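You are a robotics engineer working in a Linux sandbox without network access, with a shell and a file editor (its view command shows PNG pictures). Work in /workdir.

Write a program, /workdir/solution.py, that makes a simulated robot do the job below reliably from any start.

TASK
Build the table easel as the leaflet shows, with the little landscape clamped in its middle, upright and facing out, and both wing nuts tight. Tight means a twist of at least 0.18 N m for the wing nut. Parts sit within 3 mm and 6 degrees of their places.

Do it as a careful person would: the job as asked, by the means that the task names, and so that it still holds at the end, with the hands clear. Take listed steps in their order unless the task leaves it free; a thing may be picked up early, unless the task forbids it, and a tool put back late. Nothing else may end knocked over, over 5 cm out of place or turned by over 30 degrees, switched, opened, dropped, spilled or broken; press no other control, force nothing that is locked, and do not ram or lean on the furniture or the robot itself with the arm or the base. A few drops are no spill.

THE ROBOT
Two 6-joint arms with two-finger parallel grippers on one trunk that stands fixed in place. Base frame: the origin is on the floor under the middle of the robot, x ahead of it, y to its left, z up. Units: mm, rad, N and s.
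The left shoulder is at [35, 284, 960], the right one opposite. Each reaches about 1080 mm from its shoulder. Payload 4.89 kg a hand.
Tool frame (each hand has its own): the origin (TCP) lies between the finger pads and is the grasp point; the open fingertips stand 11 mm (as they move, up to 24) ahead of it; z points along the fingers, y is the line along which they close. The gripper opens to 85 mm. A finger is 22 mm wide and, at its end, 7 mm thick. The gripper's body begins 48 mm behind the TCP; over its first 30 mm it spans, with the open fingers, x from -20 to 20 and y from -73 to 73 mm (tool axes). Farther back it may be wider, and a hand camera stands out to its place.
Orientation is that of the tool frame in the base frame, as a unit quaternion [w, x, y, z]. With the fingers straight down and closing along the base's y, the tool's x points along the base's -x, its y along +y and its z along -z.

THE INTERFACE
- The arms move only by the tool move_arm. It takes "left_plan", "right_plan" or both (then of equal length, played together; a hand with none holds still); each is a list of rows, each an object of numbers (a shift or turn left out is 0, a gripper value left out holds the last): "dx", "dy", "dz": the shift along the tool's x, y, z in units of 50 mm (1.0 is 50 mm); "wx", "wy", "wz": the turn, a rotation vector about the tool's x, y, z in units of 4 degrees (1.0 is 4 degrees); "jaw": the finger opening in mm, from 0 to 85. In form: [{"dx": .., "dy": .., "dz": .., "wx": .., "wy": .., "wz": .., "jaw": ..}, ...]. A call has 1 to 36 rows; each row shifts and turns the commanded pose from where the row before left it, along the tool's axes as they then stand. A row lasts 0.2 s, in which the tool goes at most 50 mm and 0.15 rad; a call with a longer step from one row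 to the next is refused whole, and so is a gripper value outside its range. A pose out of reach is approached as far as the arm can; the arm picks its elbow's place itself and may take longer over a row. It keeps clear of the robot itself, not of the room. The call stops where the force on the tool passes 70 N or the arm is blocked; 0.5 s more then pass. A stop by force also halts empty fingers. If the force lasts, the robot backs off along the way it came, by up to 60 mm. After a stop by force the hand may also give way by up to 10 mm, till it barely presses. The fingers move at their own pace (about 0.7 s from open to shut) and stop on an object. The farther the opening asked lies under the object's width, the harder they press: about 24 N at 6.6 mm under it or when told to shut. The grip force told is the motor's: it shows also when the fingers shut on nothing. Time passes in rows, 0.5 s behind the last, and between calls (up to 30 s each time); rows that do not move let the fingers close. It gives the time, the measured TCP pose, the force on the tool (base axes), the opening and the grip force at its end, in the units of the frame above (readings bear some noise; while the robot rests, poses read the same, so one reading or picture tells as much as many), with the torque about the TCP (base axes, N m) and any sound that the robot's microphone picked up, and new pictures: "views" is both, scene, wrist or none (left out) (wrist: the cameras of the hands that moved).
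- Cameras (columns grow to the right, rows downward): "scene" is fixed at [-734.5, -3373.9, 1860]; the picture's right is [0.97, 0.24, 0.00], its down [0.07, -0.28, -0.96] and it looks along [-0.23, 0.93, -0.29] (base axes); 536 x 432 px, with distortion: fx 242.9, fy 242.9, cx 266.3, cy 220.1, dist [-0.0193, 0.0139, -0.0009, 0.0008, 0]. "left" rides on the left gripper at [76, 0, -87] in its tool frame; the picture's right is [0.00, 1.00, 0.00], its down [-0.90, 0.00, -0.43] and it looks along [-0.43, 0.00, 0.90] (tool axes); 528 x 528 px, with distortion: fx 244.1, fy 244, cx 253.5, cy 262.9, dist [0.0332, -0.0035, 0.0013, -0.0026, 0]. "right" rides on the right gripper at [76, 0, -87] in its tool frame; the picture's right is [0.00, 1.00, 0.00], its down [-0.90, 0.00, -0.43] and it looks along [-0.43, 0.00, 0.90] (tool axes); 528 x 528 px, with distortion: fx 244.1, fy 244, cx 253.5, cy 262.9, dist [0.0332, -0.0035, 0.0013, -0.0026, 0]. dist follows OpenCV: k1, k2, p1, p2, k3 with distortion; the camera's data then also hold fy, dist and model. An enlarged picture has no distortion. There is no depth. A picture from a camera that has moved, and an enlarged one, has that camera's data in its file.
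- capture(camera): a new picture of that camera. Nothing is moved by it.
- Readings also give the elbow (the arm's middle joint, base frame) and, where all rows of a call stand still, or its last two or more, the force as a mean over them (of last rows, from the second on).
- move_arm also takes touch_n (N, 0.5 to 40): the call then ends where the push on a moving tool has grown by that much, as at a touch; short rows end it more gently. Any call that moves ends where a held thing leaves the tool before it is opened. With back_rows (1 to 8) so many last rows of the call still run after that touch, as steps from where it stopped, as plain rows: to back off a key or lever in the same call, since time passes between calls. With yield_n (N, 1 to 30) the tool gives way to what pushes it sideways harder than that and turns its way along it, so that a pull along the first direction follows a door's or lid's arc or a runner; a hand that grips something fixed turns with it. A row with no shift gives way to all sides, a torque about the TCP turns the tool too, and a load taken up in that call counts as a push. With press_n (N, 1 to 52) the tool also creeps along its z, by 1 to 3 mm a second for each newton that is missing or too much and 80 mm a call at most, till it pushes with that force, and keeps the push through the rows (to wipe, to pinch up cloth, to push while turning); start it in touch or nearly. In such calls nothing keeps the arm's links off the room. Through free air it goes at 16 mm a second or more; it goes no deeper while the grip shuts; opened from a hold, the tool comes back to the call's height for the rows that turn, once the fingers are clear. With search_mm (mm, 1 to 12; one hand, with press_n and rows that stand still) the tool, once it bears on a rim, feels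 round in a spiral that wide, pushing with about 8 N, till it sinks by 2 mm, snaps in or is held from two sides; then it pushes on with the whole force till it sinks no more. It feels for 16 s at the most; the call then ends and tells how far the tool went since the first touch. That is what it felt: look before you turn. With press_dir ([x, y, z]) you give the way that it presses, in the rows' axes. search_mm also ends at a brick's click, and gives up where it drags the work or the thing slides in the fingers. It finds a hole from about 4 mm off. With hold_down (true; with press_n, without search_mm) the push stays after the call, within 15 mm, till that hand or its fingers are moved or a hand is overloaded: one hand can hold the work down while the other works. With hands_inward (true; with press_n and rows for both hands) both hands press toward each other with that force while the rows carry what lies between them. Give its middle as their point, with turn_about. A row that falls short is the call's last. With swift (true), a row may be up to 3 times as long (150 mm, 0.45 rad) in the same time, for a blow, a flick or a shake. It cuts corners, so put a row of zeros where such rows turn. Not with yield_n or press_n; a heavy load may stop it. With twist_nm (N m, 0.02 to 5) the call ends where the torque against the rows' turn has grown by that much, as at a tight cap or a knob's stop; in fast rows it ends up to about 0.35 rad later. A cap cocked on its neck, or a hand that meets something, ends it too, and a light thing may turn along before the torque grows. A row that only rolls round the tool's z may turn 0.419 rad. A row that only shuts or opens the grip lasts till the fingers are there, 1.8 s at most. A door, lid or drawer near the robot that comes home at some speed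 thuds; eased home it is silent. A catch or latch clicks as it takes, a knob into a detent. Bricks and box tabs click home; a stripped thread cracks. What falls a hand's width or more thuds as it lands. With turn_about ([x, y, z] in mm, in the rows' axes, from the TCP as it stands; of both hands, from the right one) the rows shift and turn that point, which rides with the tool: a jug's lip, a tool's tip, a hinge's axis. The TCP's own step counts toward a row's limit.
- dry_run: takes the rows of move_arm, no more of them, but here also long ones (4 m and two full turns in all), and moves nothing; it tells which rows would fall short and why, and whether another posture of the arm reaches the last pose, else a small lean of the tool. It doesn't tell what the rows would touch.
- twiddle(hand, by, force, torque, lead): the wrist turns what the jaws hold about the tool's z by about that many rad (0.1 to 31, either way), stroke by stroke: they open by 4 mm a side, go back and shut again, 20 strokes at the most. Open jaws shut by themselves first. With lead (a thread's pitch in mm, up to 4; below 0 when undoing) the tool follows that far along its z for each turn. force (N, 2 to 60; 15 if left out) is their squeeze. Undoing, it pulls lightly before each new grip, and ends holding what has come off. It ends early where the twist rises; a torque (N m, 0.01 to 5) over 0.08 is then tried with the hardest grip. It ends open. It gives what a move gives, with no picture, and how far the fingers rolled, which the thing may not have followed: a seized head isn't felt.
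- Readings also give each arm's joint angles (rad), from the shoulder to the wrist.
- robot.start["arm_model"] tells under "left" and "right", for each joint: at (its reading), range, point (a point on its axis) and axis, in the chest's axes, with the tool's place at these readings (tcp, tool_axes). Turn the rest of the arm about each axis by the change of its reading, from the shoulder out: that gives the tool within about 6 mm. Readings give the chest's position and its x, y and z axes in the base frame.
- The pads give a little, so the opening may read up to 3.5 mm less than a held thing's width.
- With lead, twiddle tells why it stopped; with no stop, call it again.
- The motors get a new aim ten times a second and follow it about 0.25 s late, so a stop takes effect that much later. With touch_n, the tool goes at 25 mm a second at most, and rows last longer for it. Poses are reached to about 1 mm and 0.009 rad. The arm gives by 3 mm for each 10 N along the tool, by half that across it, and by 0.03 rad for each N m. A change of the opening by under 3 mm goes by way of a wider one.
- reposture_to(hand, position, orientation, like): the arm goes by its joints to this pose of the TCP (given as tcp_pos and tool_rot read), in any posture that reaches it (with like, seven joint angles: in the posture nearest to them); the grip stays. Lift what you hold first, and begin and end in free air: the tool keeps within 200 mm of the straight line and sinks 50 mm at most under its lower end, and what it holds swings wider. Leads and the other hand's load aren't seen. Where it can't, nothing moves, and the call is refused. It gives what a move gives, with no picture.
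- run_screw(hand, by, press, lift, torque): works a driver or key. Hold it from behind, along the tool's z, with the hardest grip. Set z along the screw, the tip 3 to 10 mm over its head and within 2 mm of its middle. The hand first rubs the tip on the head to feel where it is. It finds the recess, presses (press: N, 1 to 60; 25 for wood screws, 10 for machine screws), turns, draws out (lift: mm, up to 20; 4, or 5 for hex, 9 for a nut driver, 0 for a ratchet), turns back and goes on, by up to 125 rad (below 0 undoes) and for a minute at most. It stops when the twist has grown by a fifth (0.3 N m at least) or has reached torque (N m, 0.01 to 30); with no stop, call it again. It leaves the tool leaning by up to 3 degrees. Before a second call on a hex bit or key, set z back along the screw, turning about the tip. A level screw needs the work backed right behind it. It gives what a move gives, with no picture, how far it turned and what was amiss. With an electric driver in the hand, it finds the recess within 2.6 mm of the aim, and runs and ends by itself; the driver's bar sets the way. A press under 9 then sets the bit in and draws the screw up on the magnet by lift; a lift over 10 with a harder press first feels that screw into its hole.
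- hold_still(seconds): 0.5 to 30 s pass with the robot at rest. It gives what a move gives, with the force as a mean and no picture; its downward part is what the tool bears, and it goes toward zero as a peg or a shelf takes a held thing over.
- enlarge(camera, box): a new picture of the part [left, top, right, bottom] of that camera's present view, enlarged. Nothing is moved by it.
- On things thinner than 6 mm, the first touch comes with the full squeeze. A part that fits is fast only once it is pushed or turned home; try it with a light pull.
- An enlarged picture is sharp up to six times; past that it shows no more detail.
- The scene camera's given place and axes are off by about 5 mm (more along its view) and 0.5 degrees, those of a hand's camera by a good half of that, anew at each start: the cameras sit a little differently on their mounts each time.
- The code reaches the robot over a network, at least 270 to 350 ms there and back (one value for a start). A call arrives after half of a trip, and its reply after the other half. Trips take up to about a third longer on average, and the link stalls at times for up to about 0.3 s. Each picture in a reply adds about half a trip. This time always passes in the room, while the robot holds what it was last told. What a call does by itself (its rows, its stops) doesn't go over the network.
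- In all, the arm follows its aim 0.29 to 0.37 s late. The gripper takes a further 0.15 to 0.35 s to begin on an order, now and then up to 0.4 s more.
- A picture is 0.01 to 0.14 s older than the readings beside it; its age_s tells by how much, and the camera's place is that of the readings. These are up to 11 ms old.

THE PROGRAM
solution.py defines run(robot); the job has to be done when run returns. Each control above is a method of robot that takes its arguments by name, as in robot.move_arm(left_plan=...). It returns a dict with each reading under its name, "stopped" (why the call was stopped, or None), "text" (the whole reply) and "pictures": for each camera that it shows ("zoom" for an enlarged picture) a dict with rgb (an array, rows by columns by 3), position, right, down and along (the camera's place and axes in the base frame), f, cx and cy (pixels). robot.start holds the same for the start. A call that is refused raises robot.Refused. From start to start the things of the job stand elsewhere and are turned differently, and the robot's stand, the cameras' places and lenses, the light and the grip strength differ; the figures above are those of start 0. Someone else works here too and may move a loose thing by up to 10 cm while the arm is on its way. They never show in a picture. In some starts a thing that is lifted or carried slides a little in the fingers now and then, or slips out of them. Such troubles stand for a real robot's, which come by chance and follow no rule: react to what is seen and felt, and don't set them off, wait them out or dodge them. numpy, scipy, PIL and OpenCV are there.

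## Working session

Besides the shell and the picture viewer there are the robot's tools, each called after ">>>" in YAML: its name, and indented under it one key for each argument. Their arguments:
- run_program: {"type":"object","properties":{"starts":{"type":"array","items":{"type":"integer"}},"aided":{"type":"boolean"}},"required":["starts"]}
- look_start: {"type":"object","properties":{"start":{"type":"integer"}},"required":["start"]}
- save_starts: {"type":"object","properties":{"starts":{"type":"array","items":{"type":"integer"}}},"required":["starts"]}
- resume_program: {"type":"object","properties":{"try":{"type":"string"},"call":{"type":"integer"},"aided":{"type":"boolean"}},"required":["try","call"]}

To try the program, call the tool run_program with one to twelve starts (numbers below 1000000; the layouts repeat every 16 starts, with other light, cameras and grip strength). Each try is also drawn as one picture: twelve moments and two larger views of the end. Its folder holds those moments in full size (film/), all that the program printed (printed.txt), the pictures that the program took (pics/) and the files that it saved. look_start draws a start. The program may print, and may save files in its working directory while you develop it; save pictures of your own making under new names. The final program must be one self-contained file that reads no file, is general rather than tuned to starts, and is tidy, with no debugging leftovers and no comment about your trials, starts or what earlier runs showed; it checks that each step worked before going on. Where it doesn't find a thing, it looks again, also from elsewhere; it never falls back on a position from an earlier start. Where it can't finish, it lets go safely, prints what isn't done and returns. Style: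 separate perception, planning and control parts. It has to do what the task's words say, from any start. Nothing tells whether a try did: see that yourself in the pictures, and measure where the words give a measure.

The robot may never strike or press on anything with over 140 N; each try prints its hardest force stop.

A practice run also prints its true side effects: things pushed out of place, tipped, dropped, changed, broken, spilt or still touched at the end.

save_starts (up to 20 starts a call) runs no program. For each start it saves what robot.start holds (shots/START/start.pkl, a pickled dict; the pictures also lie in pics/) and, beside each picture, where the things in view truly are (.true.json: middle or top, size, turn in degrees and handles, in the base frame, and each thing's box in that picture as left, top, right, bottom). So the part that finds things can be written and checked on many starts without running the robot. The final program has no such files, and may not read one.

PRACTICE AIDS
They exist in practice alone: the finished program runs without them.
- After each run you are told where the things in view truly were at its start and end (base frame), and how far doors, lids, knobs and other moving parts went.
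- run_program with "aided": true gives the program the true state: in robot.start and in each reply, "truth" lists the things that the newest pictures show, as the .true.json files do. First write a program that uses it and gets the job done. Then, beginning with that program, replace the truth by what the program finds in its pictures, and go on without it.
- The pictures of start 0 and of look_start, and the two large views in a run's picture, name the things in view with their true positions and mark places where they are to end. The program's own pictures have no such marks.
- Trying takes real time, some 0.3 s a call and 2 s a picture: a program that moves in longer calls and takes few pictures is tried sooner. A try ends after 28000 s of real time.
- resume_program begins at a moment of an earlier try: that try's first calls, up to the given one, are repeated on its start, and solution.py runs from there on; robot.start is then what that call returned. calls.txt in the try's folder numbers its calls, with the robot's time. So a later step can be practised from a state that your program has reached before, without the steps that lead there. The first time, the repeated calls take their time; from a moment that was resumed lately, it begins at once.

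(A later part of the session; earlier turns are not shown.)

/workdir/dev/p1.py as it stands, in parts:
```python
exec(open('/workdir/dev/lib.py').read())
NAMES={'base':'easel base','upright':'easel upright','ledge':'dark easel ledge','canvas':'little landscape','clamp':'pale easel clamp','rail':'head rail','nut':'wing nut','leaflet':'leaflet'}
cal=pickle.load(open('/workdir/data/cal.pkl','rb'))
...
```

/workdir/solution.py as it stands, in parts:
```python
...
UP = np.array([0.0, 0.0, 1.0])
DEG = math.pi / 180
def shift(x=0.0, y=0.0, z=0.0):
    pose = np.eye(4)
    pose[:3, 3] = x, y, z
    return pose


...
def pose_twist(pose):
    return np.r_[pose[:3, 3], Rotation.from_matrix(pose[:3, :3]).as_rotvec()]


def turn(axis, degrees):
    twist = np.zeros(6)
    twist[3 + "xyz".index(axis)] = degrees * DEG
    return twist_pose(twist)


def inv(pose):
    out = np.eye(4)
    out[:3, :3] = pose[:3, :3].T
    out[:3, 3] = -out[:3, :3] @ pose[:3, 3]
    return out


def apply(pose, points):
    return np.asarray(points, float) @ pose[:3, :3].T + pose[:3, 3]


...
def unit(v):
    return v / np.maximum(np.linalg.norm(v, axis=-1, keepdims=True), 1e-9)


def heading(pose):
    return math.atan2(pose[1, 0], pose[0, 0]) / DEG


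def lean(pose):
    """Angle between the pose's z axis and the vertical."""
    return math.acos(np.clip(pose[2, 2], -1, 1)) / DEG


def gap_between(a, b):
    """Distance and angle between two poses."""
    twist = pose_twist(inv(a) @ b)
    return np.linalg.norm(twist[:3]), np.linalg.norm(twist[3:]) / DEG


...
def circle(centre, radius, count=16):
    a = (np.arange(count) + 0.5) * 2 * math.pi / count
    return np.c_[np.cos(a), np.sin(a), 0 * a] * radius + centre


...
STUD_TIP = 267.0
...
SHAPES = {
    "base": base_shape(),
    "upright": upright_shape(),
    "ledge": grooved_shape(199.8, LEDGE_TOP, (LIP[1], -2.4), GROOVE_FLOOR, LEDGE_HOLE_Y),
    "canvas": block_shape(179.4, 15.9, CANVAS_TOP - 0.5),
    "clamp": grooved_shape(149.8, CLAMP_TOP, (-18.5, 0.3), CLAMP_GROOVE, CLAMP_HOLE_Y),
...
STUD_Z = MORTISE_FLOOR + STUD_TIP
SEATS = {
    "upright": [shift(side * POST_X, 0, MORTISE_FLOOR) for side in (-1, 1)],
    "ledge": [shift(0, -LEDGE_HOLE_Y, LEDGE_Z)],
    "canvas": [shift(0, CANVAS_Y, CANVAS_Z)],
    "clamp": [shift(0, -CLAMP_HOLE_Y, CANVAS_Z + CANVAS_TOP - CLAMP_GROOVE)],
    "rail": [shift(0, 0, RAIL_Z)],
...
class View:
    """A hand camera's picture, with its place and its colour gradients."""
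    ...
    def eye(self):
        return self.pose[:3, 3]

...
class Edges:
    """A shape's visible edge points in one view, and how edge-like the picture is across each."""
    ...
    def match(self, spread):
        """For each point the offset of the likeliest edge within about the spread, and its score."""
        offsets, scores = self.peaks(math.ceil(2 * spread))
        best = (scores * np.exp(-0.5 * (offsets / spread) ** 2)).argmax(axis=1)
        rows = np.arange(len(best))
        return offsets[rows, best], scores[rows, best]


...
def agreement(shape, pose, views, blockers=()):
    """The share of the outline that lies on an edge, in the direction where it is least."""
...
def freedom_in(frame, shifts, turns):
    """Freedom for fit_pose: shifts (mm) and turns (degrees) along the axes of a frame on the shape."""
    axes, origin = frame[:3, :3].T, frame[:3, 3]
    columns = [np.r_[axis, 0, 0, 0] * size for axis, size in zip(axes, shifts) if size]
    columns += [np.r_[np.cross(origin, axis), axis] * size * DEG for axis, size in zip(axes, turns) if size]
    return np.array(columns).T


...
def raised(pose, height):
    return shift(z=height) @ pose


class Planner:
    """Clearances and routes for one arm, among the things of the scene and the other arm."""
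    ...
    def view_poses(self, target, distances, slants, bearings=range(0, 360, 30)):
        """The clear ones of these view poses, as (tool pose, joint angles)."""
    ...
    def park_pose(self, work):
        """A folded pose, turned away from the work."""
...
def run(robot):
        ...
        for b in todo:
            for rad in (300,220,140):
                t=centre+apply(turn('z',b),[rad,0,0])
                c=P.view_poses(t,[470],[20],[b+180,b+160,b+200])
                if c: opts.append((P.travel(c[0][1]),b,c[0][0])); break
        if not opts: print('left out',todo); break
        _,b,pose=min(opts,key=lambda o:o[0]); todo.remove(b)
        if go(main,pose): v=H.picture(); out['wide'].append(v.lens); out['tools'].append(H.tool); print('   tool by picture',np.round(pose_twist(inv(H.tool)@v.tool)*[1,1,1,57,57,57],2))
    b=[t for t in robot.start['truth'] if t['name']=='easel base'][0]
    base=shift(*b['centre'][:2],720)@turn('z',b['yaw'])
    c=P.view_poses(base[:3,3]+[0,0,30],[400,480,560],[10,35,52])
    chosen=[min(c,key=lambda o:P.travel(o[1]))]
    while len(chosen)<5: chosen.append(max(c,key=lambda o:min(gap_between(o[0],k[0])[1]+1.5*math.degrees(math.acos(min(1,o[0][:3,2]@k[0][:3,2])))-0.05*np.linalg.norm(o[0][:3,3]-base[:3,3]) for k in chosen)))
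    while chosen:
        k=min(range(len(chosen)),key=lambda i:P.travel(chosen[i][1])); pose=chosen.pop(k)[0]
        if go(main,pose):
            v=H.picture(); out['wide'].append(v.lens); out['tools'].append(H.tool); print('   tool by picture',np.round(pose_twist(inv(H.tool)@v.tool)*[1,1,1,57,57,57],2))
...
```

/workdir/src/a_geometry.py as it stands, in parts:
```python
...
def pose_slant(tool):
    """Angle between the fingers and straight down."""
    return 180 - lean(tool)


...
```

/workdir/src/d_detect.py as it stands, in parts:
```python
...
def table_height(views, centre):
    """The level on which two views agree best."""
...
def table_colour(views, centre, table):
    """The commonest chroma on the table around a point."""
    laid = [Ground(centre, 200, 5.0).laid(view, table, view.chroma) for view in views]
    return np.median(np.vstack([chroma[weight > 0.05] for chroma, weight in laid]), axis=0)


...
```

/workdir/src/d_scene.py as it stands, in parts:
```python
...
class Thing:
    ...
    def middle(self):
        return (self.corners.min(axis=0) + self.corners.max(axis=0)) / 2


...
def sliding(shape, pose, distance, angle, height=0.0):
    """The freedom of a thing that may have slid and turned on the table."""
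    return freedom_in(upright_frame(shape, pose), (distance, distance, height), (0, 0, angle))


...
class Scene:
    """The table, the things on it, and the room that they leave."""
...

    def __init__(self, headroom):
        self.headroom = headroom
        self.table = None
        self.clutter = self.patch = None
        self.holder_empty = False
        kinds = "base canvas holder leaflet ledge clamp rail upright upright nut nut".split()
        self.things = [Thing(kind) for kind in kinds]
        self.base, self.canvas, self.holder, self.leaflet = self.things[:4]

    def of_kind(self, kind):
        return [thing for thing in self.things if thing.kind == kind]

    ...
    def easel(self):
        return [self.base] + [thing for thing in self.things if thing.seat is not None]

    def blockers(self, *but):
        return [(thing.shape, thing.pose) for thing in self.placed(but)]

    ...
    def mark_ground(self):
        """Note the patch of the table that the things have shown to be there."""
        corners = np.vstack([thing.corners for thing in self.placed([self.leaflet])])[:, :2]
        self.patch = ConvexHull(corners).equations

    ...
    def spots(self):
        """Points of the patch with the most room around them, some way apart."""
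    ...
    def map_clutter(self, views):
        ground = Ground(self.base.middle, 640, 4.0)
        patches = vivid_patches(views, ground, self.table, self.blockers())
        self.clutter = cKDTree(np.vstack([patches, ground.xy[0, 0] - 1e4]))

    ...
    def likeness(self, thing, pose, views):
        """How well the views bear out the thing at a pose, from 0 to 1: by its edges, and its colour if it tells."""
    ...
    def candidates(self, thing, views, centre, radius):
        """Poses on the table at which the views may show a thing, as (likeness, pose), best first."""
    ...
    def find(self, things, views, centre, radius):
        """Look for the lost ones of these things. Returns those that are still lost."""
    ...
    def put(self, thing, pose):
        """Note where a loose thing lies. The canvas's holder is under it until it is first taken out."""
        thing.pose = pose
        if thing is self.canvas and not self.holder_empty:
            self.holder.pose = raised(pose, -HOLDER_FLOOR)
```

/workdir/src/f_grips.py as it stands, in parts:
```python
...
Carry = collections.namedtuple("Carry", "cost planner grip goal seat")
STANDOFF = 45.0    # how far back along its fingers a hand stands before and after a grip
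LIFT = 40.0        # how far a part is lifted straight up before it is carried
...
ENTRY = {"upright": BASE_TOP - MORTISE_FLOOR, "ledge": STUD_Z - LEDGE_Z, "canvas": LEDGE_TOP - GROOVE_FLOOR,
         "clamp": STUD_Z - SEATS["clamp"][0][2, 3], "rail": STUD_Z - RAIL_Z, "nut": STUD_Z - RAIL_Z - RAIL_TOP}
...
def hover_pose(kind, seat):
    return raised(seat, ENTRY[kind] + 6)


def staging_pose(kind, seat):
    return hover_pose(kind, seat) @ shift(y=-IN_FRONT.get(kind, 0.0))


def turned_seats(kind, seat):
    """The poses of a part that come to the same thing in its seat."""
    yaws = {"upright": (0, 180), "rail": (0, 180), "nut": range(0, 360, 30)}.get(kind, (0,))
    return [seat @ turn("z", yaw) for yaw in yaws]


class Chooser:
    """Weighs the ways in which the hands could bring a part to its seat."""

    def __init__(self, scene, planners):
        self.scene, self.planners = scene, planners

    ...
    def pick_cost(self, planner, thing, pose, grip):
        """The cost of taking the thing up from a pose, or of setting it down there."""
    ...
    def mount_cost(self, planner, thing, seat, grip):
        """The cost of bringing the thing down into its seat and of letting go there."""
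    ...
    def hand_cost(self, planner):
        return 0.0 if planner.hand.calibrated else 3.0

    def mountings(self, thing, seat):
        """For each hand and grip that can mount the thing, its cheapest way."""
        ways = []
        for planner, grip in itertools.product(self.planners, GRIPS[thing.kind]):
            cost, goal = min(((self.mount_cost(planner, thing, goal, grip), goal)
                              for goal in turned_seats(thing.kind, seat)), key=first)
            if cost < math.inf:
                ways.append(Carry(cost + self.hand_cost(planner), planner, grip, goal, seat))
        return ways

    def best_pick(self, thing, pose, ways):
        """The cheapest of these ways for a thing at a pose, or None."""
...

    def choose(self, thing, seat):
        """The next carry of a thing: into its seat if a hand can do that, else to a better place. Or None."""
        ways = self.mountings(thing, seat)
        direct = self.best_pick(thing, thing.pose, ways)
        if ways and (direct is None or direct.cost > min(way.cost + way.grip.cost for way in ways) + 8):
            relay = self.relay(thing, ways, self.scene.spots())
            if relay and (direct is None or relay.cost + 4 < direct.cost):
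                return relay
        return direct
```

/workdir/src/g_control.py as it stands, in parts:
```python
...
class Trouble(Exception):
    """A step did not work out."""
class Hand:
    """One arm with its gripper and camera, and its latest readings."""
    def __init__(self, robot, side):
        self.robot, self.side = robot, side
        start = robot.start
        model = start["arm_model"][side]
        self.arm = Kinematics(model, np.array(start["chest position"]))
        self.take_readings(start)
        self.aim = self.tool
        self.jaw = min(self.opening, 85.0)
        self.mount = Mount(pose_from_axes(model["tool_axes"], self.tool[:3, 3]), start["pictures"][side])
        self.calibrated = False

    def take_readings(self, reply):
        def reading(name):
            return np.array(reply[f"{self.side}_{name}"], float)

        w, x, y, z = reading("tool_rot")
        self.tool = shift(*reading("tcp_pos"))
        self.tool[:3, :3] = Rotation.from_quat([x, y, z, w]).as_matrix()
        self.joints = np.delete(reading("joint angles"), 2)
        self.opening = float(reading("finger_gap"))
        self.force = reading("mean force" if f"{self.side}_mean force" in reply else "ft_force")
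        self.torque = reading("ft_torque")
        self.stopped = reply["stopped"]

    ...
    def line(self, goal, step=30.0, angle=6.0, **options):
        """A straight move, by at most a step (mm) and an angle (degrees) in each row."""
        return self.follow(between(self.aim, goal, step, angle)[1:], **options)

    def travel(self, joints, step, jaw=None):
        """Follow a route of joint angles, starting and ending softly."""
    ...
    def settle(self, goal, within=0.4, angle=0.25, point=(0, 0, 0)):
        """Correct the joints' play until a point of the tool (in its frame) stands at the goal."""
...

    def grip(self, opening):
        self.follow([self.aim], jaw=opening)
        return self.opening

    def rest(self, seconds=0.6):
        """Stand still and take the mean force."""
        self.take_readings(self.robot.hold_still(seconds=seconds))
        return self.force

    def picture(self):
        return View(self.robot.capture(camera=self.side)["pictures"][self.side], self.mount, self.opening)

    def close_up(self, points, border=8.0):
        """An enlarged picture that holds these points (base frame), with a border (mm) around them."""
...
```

```bash
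cd /workdir; python3 - <<'E'
f='src/g_control.py'; s=open(f).read()
s=s.replace('''        self.calibrated = False

''','''        self.calibrated = False
        self.load = self.held = None

''')
s=s.replace('''    def grip(self, opening):''','''    def feel(self, goal, force, step):
        """Move straight toward the goal until the push grows by the force. Returns how far it is still off."""
        way = unit(goal[:3, 3] - self.tool[:3, 3])
        self.line(goal, step, touch_n=force)
        return float((goal[:3, 3] - self.tool[:3, 3]) @ way)

    def grip(self, opening):''')
s+='''

class Rig:
    """Both arms in the scene. One works at a time, while the other is parked."""

    def __init__(self, robot):
        hands = [Hand(robot, side) for side in ("left", "right")]
        self.centre = np.mean([hand.tool[:3, 3] for hand in hands], axis=0)
        self.scene = Scene(self.centre[2] - 25)
        self.planners = [Planner(hand, other, self.scene) for hand, other in (hands, hands[::-1])]
        self.parked = []

    def nearest(self, point):
        return min(self.planners, key=lambda planner: np.linalg.norm(planner.arm.foot - point))

    def park(self, planner):
        if planner not in self.parked:
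            self.follow_route(planner, planner.park_pose(self.centre))
            self.parked.append(planner)

    def go(self, planner, goal, jaw=None, ignore=()):
        """Take a hand to a tool pose through free air."""
        self.park(next(other for other in self.planners if other is not planner))
        self.parked = [other for other in self.parked if other is not planner]
        self.follow_route(planner, goal, jaw, ignore)

    def follow_route(self, planner, goal, jaw=None, ignore=()):
        hand = planner.hand
        load = hand.load and (hand.load.shape, hand.held)
        route = planner.route(goal, round(max(hand.opening, jaw or 0)), load, ignore)
        if route is None:
            raise Trouble(f"the {hand.side} arm finds no clear way")
        if not hand.travel(route, 28.0 if load else 40.0, jaw):
            raise Trouble(f"the {hand.side} arm was stopped: {hand.stopped}")
'''
open(f,'w').write(s)
E
cat > src/h_looking.py <<'E'


# ======================================================================================
# Control, part 2: taking the cameras to where they can find and follow things.
# ======================================================================================

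# How far each part may sit off in its seat: shifts (mm) and turns (degrees) along its axes.
PLAY = {"upright": ((0.25, 0.25, 0.3), (0.5, 0.6, 0.7)), "ledge": ((0.6, 0.6, 0.4), (0.5, 0.3, 0.4)),
        "canvas": ((2.0, 0.7, 0.4), (1.0, 0.3, 0.5)), "clamp": ((0.6, 0.6, 0.4), (0.5, 0.3, 0.4)),
        "rail": ((1.0, 1.0, 0.4), (0.4, 0.3, 0.8)), "nut": ((0.5, 0.5, 1.0), (1.0, 1.0, 4.0))}


class Looker:
    """Keeps the scene true to the table."""

    def __init__(self, rig):
        self.rig, self.scene = rig, rig.scene

    def visit(self, planner, options, take):
        """Go to each (tool pose, joint angles) option, the nearest next, and take pictures there."""
        options, views = list(options), []
        while options:
            pose, _ = options.pop(int(np.argmin([planner.travel(joints) for _, joints in options])))
            try:
                self.rig.go(planner, pose)
            except Trouble:
                if planner.hand.stopped:
                    raise
                continue
            views.append(take())
        return views

    def ring(self, planner, centre):
        """Wide views outward from over a point of the table, four ways."""
        options = []
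        for bearing in range(0, 360, 90):
            for radius in (300, 220, 140):
                target = centre + apply(turn("z", bearing), (radius, 0, 0))
                poses = planner.view_poses(target, (470,), (20,), (bearing + 180, bearing + 160, bearing + 200))
                if poses:
                    options.append(poses[0])
                    break
        return self.visit(planner, options, planner.hand.picture)

    def measure_table(self, planner):
        """Two views side by side, and the level on which they agree."""
        hand, target = planner.hand, self.rig.centre - 280 * UP
        options = planner.view_poses(target, (470, 520), (20,))
        if not options:
            raise Trouble("there is no place to see the table from")
        pose, _ = min(options, key=lambda option: planner.travel(option[1]))
        inward = unit((planner.arm.foot - pose[:3, 3]) * (1, 1, 0))
        views = []
        for spot in (pose, shift(*(110 * np.cross(UP, inward) + 15 * inward)) @ pose):
            self.rig.go(planner, spot, 85.0)
            views.append(hand.picture())
        return views, table_height(views, target)

    def find_base(self, views, centre):
        """The base, and with it the table's true height, which may lie a little off the centre's."""
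        scene, base, best = self.scene, self.scene.base, (0.0, None)
        for offset in (-6, -20, 8, -34):
            scene.table = centre[2] + offset
            for _, pose in scene.candidates(base, views, centre, 400)[:2]:
                pose = fit_pose(base.shape, pose, views, sliding(base.shape, pose, 3, 1, 6))
                best = max(best, (scene.likeness(base, pose, views), pose), key=first)
            if best[0] > 0.6:
                break
        if best[0] < 0.35:
            raise Trouble("the base is not to be seen")
        base.pose = best[1]

    def calibrate(self, planner):
        """Look at the base from several sides and correct the camera's mount. Returns the wide views."""
        hand, base = planner.hand, self.scene.base
        options = planner.view_poses(base.middle, (400, 480, 560), (10, 35, 52))
        if not options:
            raise Trouble(f"the {hand.side} hand cannot see the base")

        def novelty(option):
            pose = option[0]
            return min(gap_between(pose, other)[1] + 1.5 * lean(inv(pose) @ other) for other, _ in chosen) \
                - 0.05 * np.linalg.norm(pose[:3, 3] - base.middle)

        chosen = [min(options, key=lambda option: planner.travel(option[1]))]
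        while len(chosen) < min(5, len(options)):
            chosen.append(max(options, key=novelty))
        wide, close = zip(*self.visit(planner, chosen, lambda: (hand.picture(), hand.close_up(base.corners, 15))))
        pose = calibrate(hand.mount, base.shape, base.pose, close, sliding(base.shape, base.pose, 5, 2, 5),
                         self.scene.blockers(base))
        self.scene.move_easel(pose)
        hand.mount.table_colour = table_colour(wide, pose[:3, 3], pose[2, 3])
        hand.calibrated = True
        return list(wide)

    def survey(self):
        """Find the table and all things on it."""
        scene, planner = self.scene, self.rig.nearest(self.rig.centre)
        views, level = self.measure_table(planner)
        centre = np.r_[self.rig.centre[:2], level]
        scene.headroom = level + SHAPES["leaflet"].high[2] + 10
        views += self.ring(planner, centre)
        self.find_base(views, centre)
        views += self.calibrate(planner)
        scene.table = scene.base.pose[2, 3]
        lost = scene.find([thing for thing in scene.things if thing is not scene.holder], views, centre, 560)
        if lost:
            raise Trouble("not found: " + ", ".join(thing.kind for thing in lost))
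        scene.map_clutter(views)
        scene.mark_ground()

    def track(self, thing, views, distance=3.0, angle=2.0):
        """Fit a thing on the table anew near where it was. Returns whether it is there."""
        scene = self.scene
        pose = fit_pose(thing.shape, thing.pose, views, sliding(thing.shape, thing.pose, distance, angle, 0.5),
                        scene.blockers(thing))
        if scene.likeness(thing, pose, views) < 0.5:
            return False
        scene.put(thing, pose)
        return True

    def relocate(self, planner, thing):
        """Find a thing that is not where it was."""
        centre = np.r_[thing.middle[:2], self.scene.table]
        options = planner.view_poses(centre, (330, 400), (10, 30))
        options = sorted(options, key=lambda option: planner.travel(option[1]))[:12]
        far = max(options, key=lambda option: gap_between(option[0], options[0][0])[1])
        views = self.visit(planner, [options[0], far], planner.hand.picture)
        thing.pose = None
        if self.scene.find([thing], views, centre, 220):
            raise Trouble(f"the {thing.kind} is lost")

    def fit_load(self, hand, views, blockers=(), loose=1.0):
        """Fit the held part anew. Returns how well it agrees with the views."""
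        shape = hand.load.shape
        freedom = freedom_in(inv(hand.held), np.multiply((1.5, 0.7, 1.2), loose), np.multiply((1.0, 1.5, 0.7), loose))
        pose = fit_pose(shape, views[-1].tool @ hand.held, views, freedom, blockers)
        hand.held = inv(views[-1].tool) @ pose
        return agreement(shape, pose, views, blockers)

    def fit_easel(self, hand, views, kinds):
        """Fit the base anew, and then the mounted parts of these kinds. Returns the base's agreement."""
        scene, base = self.scene, self.scene.base
        load = [(hand.load.shape, hand.tool @ hand.held)] if hand.load else []
        blockers = scene.blockers(base) + load
        scene.move_easel(fit_pose(base.shape, base.pose, views, sliding(base.shape, base.pose, 1.0, 0.5, 0.3), blockers))
        for part in scene.easel():
            if part.kind in kinds:
                part.pose = fit_pose(part.shape, part.pose, views, freedom_in(np.eye(4), *PLAY[part.kind]),
                                     scene.blockers(part) + load)
        return agreement(base.shape, base.pose, views, blockers)
E
cat > src/i_job.py <<'E'


# ======================================================================================
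# Control, part 3: the steps of the job.
# ======================================================================================

ORDER = ("upright", "ledge", "canvas", "clamp", "rail", "nut")
BEARS_ON = {"upright": (), "ledge": ("upright",), "canvas": ("ledge",), "clamp": ("upright", "canvas"),
            "rail": ("upright",), "nut": ("upright", "rail")}


class Builder:
    def __init__(self, robot):
        self.rig = Rig(robot)
        self.scene = self.rig.scene
        self.looker = Looker(self.rig)
        self.chooser = Chooser(self.scene, self.rig.planners)

    def approach(self, thing, carry):
        """Bring the open hand to stand before the thing. Returns whether it still lies as was planned for."""
        planner, grip, hand = carry.planner, carry.grip, carry.planner.hand
        planned = thing.pose
        self.rig.go(planner, planned @ grip.pose @ shift(z=-STANDOFF), grip.opening)
        if not self.looker.track(thing, [hand.close_up(thing.corners)], 3.0, 8.0 if thing.kind == "nut" else 2.0):
            self.looker.relocate(planner, thing)
            return False
        return self.chooser.pick_cost(planner, thing, thing.pose, grip) < math.inf

    def take(self, thing, carry):
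        """Close the hand on the thing before which it stands, and lift it."""
        grip, hand = carry.grip, carry.planner.hand
        tool = thing.pose @ grip.pose
        hand.line(tool @ shift(z=-STANDOFF + 8))
        hand.settle(hand.aim)
        if hand.feel(tool, 5.0, 4.0) > 4.0:
            raise Trouble(f"the fingers met something before the {thing.kind}")
        if not grip.width - 4.5 < hand.grip(0.0) < grip.width + 2.0:
            raise Trouble(f"the fingers missed the {thing.kind}")
        held = inv(hand.tool) @ thing.pose
        along = held[:3, 3] - inv(grip.pose)[:3, 3]
        hand.load, hand.held = thing, shift(along[0], 0, along[2]) @ inv(grip.pose)
        thing.pose = None
        self.scene.holder_empty |= thing is self.scene.canvas
        if not hand.line(raised(hand.aim, LIFT), 8.0):
            raise Trouble(f"the {thing.kind} could not be lifted: {hand.stopped}")

    def release(self, hand, opening):
        thing = hand.load
        thing.pose = hand.tool @ hand.held
        hand.grip(opening)
        hand.load = hand.held = None
        hand.line(hand.aim @ shift(z=-STANDOFF), 8.0)

    def set_down(self, carry):
        hand = carry.planner.hand
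        thing = hand.load
        self.rig.go(carry.planner, raised(carry.goal, LIFT) @ inv(hand.held))
        self.looker.fit_load(hand, [hand.close_up(apply(hand.tool @ hand.held, thing.shape.corners))])
        hand.line(raised(carry.goal, 5) @ inv(hand.held), 10.0)
        hand.settle(hand.aim)
        hand.feel(raised(carry.goal, -4) @ inv(hand.held), 3.0, 1.0)
        self.release(hand, carry.grip.opening)
        self.scene.put(thing, carry.goal)

    def goal_now(self, kind, seat):
        """Where a seat is, by the parts that bear it."""
        scene = self.scene
        posts = sorted(scene.of_kind("upright"), key=lambda post: post.seat[0, 3] if post.seat is not None else 0)
        if kind == "upright":
            return scene.base.pose @ seat
        if kind == "canvas":
            ledge = scene.of_kind("ledge")[0]
            return ledge.pose @ inv(ledge.seat) @ seat
        tips = [apply(post.pose, (0, 0, STUD_TIP)) for post in posts]
        across = tips[1] - tips[0]
        frame = shift(*np.mean(tips, axis=0)) @ turn("z", math.atan2(across[1], across[0]) / DEG) @ shift(z=-STUD_Z)
        if kind == "nut":
            frame[:3, 3] += tips[int(seat[0, 3] > 0)] - apply(frame, (seat[0, 3], 0, STUD_Z))
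        return frame @ seat

    def sight(self, hand, seat):
        """Look at the held part and at where it is to go."""
        kind = hand.load.kind
        pose = hand.tool @ hand.held
        entry = raised(self.scene.base.pose @ seat, ENTRY[kind])
        corners = hand.load.shape.corners
        corners = corners[corners[:, 2] < 31]
        views = [hand.picture(), hand.close_up(np.vstack([apply(pose, corners), apply(entry, corners)]), 25.0)]
        self.looker.fit_load(hand, views)
        self.looker.fit_easel(hand, views, BEARS_ON[kind])
        return self.goal_now(kind, seat)

    def insert(self, carry):
        hand = carry.planner.hand
        thing, kind = hand.load, hand.load.kind
        seat = carry.seat
        self.rig.go(carry.planner, staging_pose(kind, self.scene.base.pose @ seat) @ inv(hand.held))
        hand.settle(hand.aim, 1.0, 0.5)
        goal = self.sight(hand, seat)
        hand.line(hover_pose(kind, goal) @ inv(hand.held), 10.0)
        hand.settle(hand.aim, 0.3, 0.3, hand.held[:3, 3])
        goal = self.sight(hand, seat)
        hand.settle(hover_pose(kind, goal) @ inv(hand.held), 0.3, 0.3, hand.held[:3, 3])
        if kind == "nut":
            return self.screw(hand, goal, seat)
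        left = hand.feel(raised(goal, ENTRY[kind] - 6) @ inv(hand.held), 4.0, 1.0)
        if left > 2.5:
            raise Trouble(f"the {kind} does not go in")
        left = hand.feel(raised(goal, 4) @ inv(hand.held), 10.0, 4.0)
        left = hand.feel(raised(goal, -6) @ inv(hand.held), 12.0, 1.0)
        if left > 8.0:
            raise Trouble(f"the {kind} does not go home")
        hand.rest()
        hand.line(raised(hand.aim, 0.3 * max(hand.force[2], 0)))
        self.release(hand, carry.grip.opening)
        thing.pose, thing.seat = goal, seat
        self.looker.fit_easel(hand, [hand.picture()], (kind,))

    def screw(self, hand, goal, seat):
        raise Trouble("no screwing yet")

    def mount(self, kind):
        """Bring one more part of a kind into a free seat."""
        scene = self.scene
        for _ in range(8):
            thing, carry = self.chooser.next_carry(kind)
            if carry is None:
                raise Trouble(f"no hand can mount the {kind}")
            if not carry.planner.hand.calibrated:
                self.looker.calibrate(carry.planner)
            if not self.approach(thing, carry):
                continue
            self.take(thing, carry)
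            if carry.seat is not None:
                return self.insert(carry)
            self.set_down(carry)
        raise Trouble(f"the {kind} cannot be got hold of")

    def build(self):
        self.looker.survey()
        self.scene.face_from_leaflet()
        for kind in ORDER:
            while any(thing.seat is None for thing in self.scene.of_kind(kind)):
                self.mount(kind)


def run(robot):
    Builder(robot).build()
E
python3 - <<'E'
f='/workdir/src/d_scene.py'; s=open(f).read()
s=s.replace('''    def blockers(self, *but):''','''    def move_easel(self, pose):
        """Note a new pose of the base; the mounted parts go along."""
        motion = pose @ inv(self.base.pose)
        for part in self.easel():
            part.pose = motion @ part.pose

    def face_from_leaflet(self):
        """The base is the same both ways round: call the side away from the leaflet its front."""
        if self.base.pose[:3, 1] @ self.leaflet.pose[:3, 1] < 0:
            self.base.pose = self.base.pose @ turn("z", 180)

    def open_seats(self, kind):
        taken = [thing.seat[:3, 3] for thing in self.of_kind(kind) if thing.seat is not None]
        return [seat for seat in SEATS[kind] if not any(np.allclose(seat[:3, 3], spot) for spot in taken)]

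    def blockers(self, *but):''')
open(f,'w').write(s)
f='/workdir/src/f_grips.py'; s=open(f).read()
s=s.replace('''            cost, goal = min(((self.mount_cost(planner, thing, goal, grip), goal)
                              for goal in turned_seats(thing.kind, seat)), key=first)
            if cost < math.inf:
                ways.append(Carry(cost + self.hand_cost(planner), planner, grip, goal, seat))
''','''            cost, turned = min(((self.mount_cost(planner, thing, self.scene.base.pose @ turned, grip), turned)
                                for turned in turned_seats(thing.kind, seat)), key=first)
            if cost < math.inf:
                ways.append(Carry(cost + self.hand_cost(planner), planner, grip, None, turned))
''')
s=s[:s.index('    def choose(self')]+'''    def choose(self, thing, ways):
        """The next carry of a thing: into a seat by one of these ways, or else to a better place. Or None."""
        direct = self.best_pick(thing, thing.pose, ways)
        if ways and (direct is None or direct.cost > min(way.cost + way.grip.cost for way in ways) + 8):
            relay = self.relay(thing, ways, self.scene.spots())
            if relay and (direct is None or relay.cost + 4 < direct.cost):
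                return relay
        return direct

    def next_carry(self, kind):
        """Which loose part of a kind to take next and how, so that all of them get mounted most easily."""
        loose = [thing for thing in self.scene.of_kind(kind) if thing.seat is None]
        ways = [self.mountings(loose[0], seat) for seat in self.scene.open_seats(kind)]
        plans = [[(thing, self.choose(thing, way)) for thing, way in zip(order, ways)]
                 for order in itertools.permutations(loose)]

        def cost(step):
            return 100.0 if step[1] is None else step[1].cost + 4 * (step[1].seat is None)

        return min(min(plans, key=lambda plan: sum(map(cost, plan))), key=cost)
'''
open(f,'w').write(s)
E
cat > dev/hook.py <<'E'


# ---------------- dev hook ----------------
import pickle, json, time, os, traceback
np.set_printoptions(precision=1, suppress=True, linewidth=170)
CFG = json.load(open('/workdir/dev/cfg.json'))
LOG = open('log.txt', 'w')
def log(*a):
    print(*a, file=LOG, flush=True)
class Spy:
    def __init__(self, robot):
        self.r, self.n, self.start, self.Refused, self.truth, self.t = robot, 0, robot.start, robot.Refused, {}, 0
    def __getattr__(self, name):
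        def call(**kw):
            reply = getattr(self.r, name)(**kw); self.n += 1
            side = 'left' if 'left_plan' in kw or kw.get('camera') == 'left' else 'right'
            if name == 'hold_still': side = getattr(self, 'side', 'right')
            self.side = side
            o = {k: (len(v) if k.endswith('plan') else v) for k, v in kw.items()}
            jaws = [r['jaw'] for k, v in kw.items() if k.endswith('plan') for r in v if 'jaw' in r]
            g = lambda k: np.array(reply.get(side + '_' + k, np.nan))
            self.t = reply.get('t', self.t)
            log(f'  #{self.n} t{self.t:.0f} {name} {o} {jaws or ""} tcp', g('tcp_pos'), 'F', g('ft_force'), 'T', g('ft_torque') * 100, 'gap', g('finger_gap'), reply['stopped'] or '', ' '.join(l for l in reply['text'].split('\n') if 'sound' in l.lower() or 'heard' in l.lower()))
            if CFG.get('text') and self.n < CFG['text']: log(reply['text'], list(reply))
            if reply.get('truth'): self.truth = reply['truth']
            return reply
        return call
SPY = None; BUILDER = None
NAMES = {'base': 'easel base', 'upright': 'easel upright', 'ledge': 'dark easel ledge', 'canvas': 'little landscape', 'clamp': 'pale easel clamp', 'rail': 'head rail', 'nut': 'wing nut', 'leaflet': 'leaflet'}
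def kind_of(shape): return next(k for k, v in SHAPES.items() if v is shape)
_fit = fit_pose; FITS = []; QUIET = [0]
def fit_pose(shape, guess, views, freedom, blockers=(), search=True):
    pose = _fit(shape, guess, views, freedom, blockers, search)
    if not QUIET[0]:
        k = kind_of(shape); mid = apply(pose, (shape.low + shape.high) / 2)
        T = [t for t in SPY.truth if t['name'] == NAMES.get(k)]
        t = min(T, key=lambda t: np.linalg.norm(t['centre'] - mid)) if T else None
        log(f'    fit {k} moved', pose_twist(inv(guess) @ pose) * [1, 1, 1, 57.3, 57.3, 57.3], 'agree %.2f' % agreement(shape, pose, views, blockers), *(('vs truth', mid - t['centre'], 'yaw %.1f' % ((heading(pose) - t['yaw'] + 90) % 180 - 90), 'tilt %.1f/%s' % (lean(pose), t['tilt'])) if t else ()))
        for i, v in enumerate(views):
            if not hasattr(v, 'im'): v.im = np.asarray(v.lens['rgb'])[..., ::-1].copy(); v.name = 'ov/%03d_%d.jpg' % (SPY.n, i)
            e = Edges(shape, pose, v, blockers)
            if len(e.points):
                for p, o, s in zip(e.pixels, *e.match(1.5)):
                    cv2.circle(v.im, tuple(np.rint(p * 16).astype(int)), 12, (0, 255, 0) if abs(o) < 1.8 and s > .2 else (0, 0, 255), -1, cv2.LINE_AA, 4)
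            cv2.imwrite(v.name.replace('/', '_'), v.im)
        if CFG.get('keep'):
            FITS.append(dict(n=SPY.n, kind=k, guess=guess, pose=pose, freedom=freedom, search=search, blockers=[(kind_of(s), p) for s, p in blockers], truth=t,
                             views=[(v.lens, v.mount.given, v.mount.correction, v.mount.table_colour, v.opening) for v in views]))
    return pose
def wrap(cls, name, quiet=False, show=lambda r: ''):
    f = getattr(cls, name)
    def g(*a, **k):
        t0 = time.process_time(); QUIET[0] += quiet
        if not quiet and QUIET[0] == 0: log(f'> {name}', *[x.kind for x in a if isinstance(x, Thing)], *[x for x in a if isinstance(x, str)])
        try: r = f(*a, **k)
        finally: QUIET[0] -= quiet
        if quiet and QUIET[0] == 0: log(f'< {name} cpu {time.process_time() - t0:.0f}', show(r))
        return r
    setattr(cls, name, g)
def show_carry(r):
    thing, c = r
    return c and f'{thing.kind} {c.planner.hand.side} cost {c.cost:.1f} slant {pose_slant(thing.pose @ c.grip.pose):.0f} open {c.grip.opening} ' + ('RELAY %s' % c.goal[:3, 3] if c.seat is None else '')
wrap(Looker, 'find_base', True); wrap(Looker, 'calibrate', True); wrap(Scene, 'find', True, lambda r: [t.kind for t in r]); wrap(Chooser, 'next_carry', True, show_carry)
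for n, f in list(vars(Builder).items()):
    if callable(f) and n not in ('__init__', 'goal_now', 'build'): wrap(Builder, n)
wrap(Looker, 'relocate')
_vinit = View.__init__
def vinit(self, picture, mount, opening): _vinit(self, picture, mount, opening); self.opening = opening
View.__init__ = vinit
def save_state(b):
    sc = b.scene
    st = dict(scene={k: getattr(sc, k) for k in ('headroom', 'table', 'clutter', 'patch', 'holder_empty')}, things=[{k: v for k, v in vars(t).items() if k != 'shape'} for t in sc.things], centre=b.rig.centre,
              parked=[b.rig.planners.index(p) for p in b.rig.parked],
              hands=[dict(hand={k: v for k, v in vars(p.hand).items() if k not in ('robot', 'arm', 'mount', 'load')}, mount=vars(p.hand.mount), load=p.hand.load and sc.things.index(p.hand.load)) for p in b.rig.planners],
              start={k: v for k, v in SPY.start.items()})
    pickle.dump(st, open('state_%d.pkl' % SPY.n, 'wb')); log('STATE', SPY.n)
def load_state(robot, f):
    st = pickle.load(open(f, 'rb')); robot.start = st['start']; b = Builder(robot); sc = b.scene
    vars(sc).update(st['scene']); b.rig.centre = st['centre']; b.rig.parked = [b.rig.planners[i] for i in st['parked']]
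    for t, d in zip(sc.things, st['things']): vars(t).update(d)
    for p, d in zip(b.rig.planners, st['hands']):
        vars(p.hand).update(d['hand']); vars(p.hand.mount).update(d['mount']); p.hand.load = None if d['load'] is None else sc.things[d['load']]
    robot.n = int(f.split('_')[-1][:-4]); b.looker.survey = lambda: None; sc.face_from_leaflet = lambda: None
    return b
_mount = Builder.mount
def mount(self, *a):
    save_state(self); return _mount(self, *a)
Builder.mount = mount
def run(robot):
    global SPY
    SPY = Spy(robot); t0 = time.time()
    b = load_state(SPY, CFG['state']) if CFG.get('state') else Builder(SPY)
    try:
        if CFG.get('script'): exec(open(CFG['script']).read(), dict(globals(), b=b, robot=SPY))
        else: b.build()
    except Exception: log(traceback.format_exc()); print(traceback.format_exc()[-300:])
    save_state(b)
    if FITS: pickle.dump(FITS, open('fits.pkl', 'wb'))
    print('calls', SPY.n, 'cpu', round(time.process_time()), 'real', round(time.time() - t0))
E
cat > mk.sh <<'E'
#!/bin/bash
# usage: mk.sh '{cfg json}'  -> dev build;  mk.sh final
cd /workdir
if [ "$1" = final ]; then cat src/*.py > solution.py; else echo "${1:-{\}}" > dev/cfg.json; cat src/*.py dev/hook.py > solution.py; fi
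python3 -m pyflakes solution.py 2>/dev/null | head; python3 -m py_compile solution.py
E
chmod +x mk.sh; ./mk.sh '{"text":6,"keep":1}'; cat dev/cfg.json; python3 -c "import pyflakes"
```

```text
{"text":6,"keep":1}Traceback (most recent call last):
  File "<string>", line 1, in <module>
    import pyflakes
ModuleNotFoundError: No module named 'pyflakes'
```

>>> run_program:
  starts: [0]
  aided: true

```text
start 0: the program ran to its end; ended at 150 s after 58 calls; force stops 0; side effects: te upright1 is still touched; picture: runs/009_start0/film.png
truly, at the start (base frame, mm): easel base middle [694.0, 40.0, 741.0], turned -40.0 degrees; easel upright middle [537.0, 112.0, 727.0], turned -49.0 degrees; easel upright middle [448.0, 138.0, 727.0], turned -44.0 degrees; dark easel ledge middle [562.0, -71.0, 735.0], turned -30.0 degrees; little landscape middle [897.0, -72.0, 791.0], turned -56.0 degrees; pale easel clamp middle [802.0, -156.0, 732.0], turned -43.0 degrees; head rail middle [703.0, -225.0, 727.0], turned -51.0 degrees; wing nut middle [898.0, -264.0, 729.0], turned 57.0 degrees; wing nut middle [902.0, -197.0, 729.0], turned 46.0 degrees; brass thumb nut middle [829.0, -349.0, 735.0], turned -45.0 degrees; brass thumb nut middle [866.0, -387.0, 735.0], turned -45.0 degrees; leaflet middle [886.0, 231.0, 853.0], turned -47.0 degrees; fittings board middle [885.0, -406.0, 728.0], turned -45.0 degrees; fibre washer middle [903.0, -424.0, 739.0], turned -45.0 degrees; orange oil study middle [965.0, -348.0, 776.0], turned -45.0 degrees; fibre washer middle [938.0, -459.0, 739.0], turned -45.0 degrees
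truly, at the end (base frame, mm): easel base middle [694.0, 40.0, 741.0], turned -40.0 degrees; easel upright middle [537.0, 112.0, 727.0], turned -49.0 degrees; easel upright middle [736.0, 5.0, 895.0], turned -39.0 degrees; dark easel ledge middle [562.0, -71.0, 735.0], turned -30.0 degrees; little landscape middle [897.0, -72.0, 791.0], turned -56.0 degrees; pale easel clamp middle [802.0, -156.0, 732.0], turned -43.0 degrees; head rail middle [703.0, -225.0, 727.0], turned -51.0 degrees; wing nut middle [898.0, -264.0, 729.0], turned 57.0 degrees; wing nut middle [902.0, -197.0, 729.0], turned 46.0 degrees; canvas holder middle [897.0, -72.0, 730.0], turned -56.0 degrees; leaflet middle [886.0, 231.0, 853.0], turned -47.0 degrees; brass thumb nut middle [829.0, -349.0, 735.0], turned -45.0 degrees; purple oil study middle [1015.0, -297.0, 776.0], turned -45.0 degrees; green oil study middle [990.0, -322.0, 776.0], turned -45.0 degrees; red oil study middle [1041.0, -272.0, 776.0], turned -45.0 degrees; brass thumb nut middle [866.0, -387.0, 735.0], turned -45.0 degrees
 1831, in mount
    return self.insert(carry)
           ~~~~~~~~~~~^^^^^^^
  File "solution.py", line 1899, in g
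    try: r = f(*a, **k)
             ~^^^^^^^^^
  File "solution.py", line 1804, in insert
    raise Trouble(f"the {kind} does not go in")
<run_path>.Trouble: the upright does not go in

calls 58 cpu 61 real 232
```

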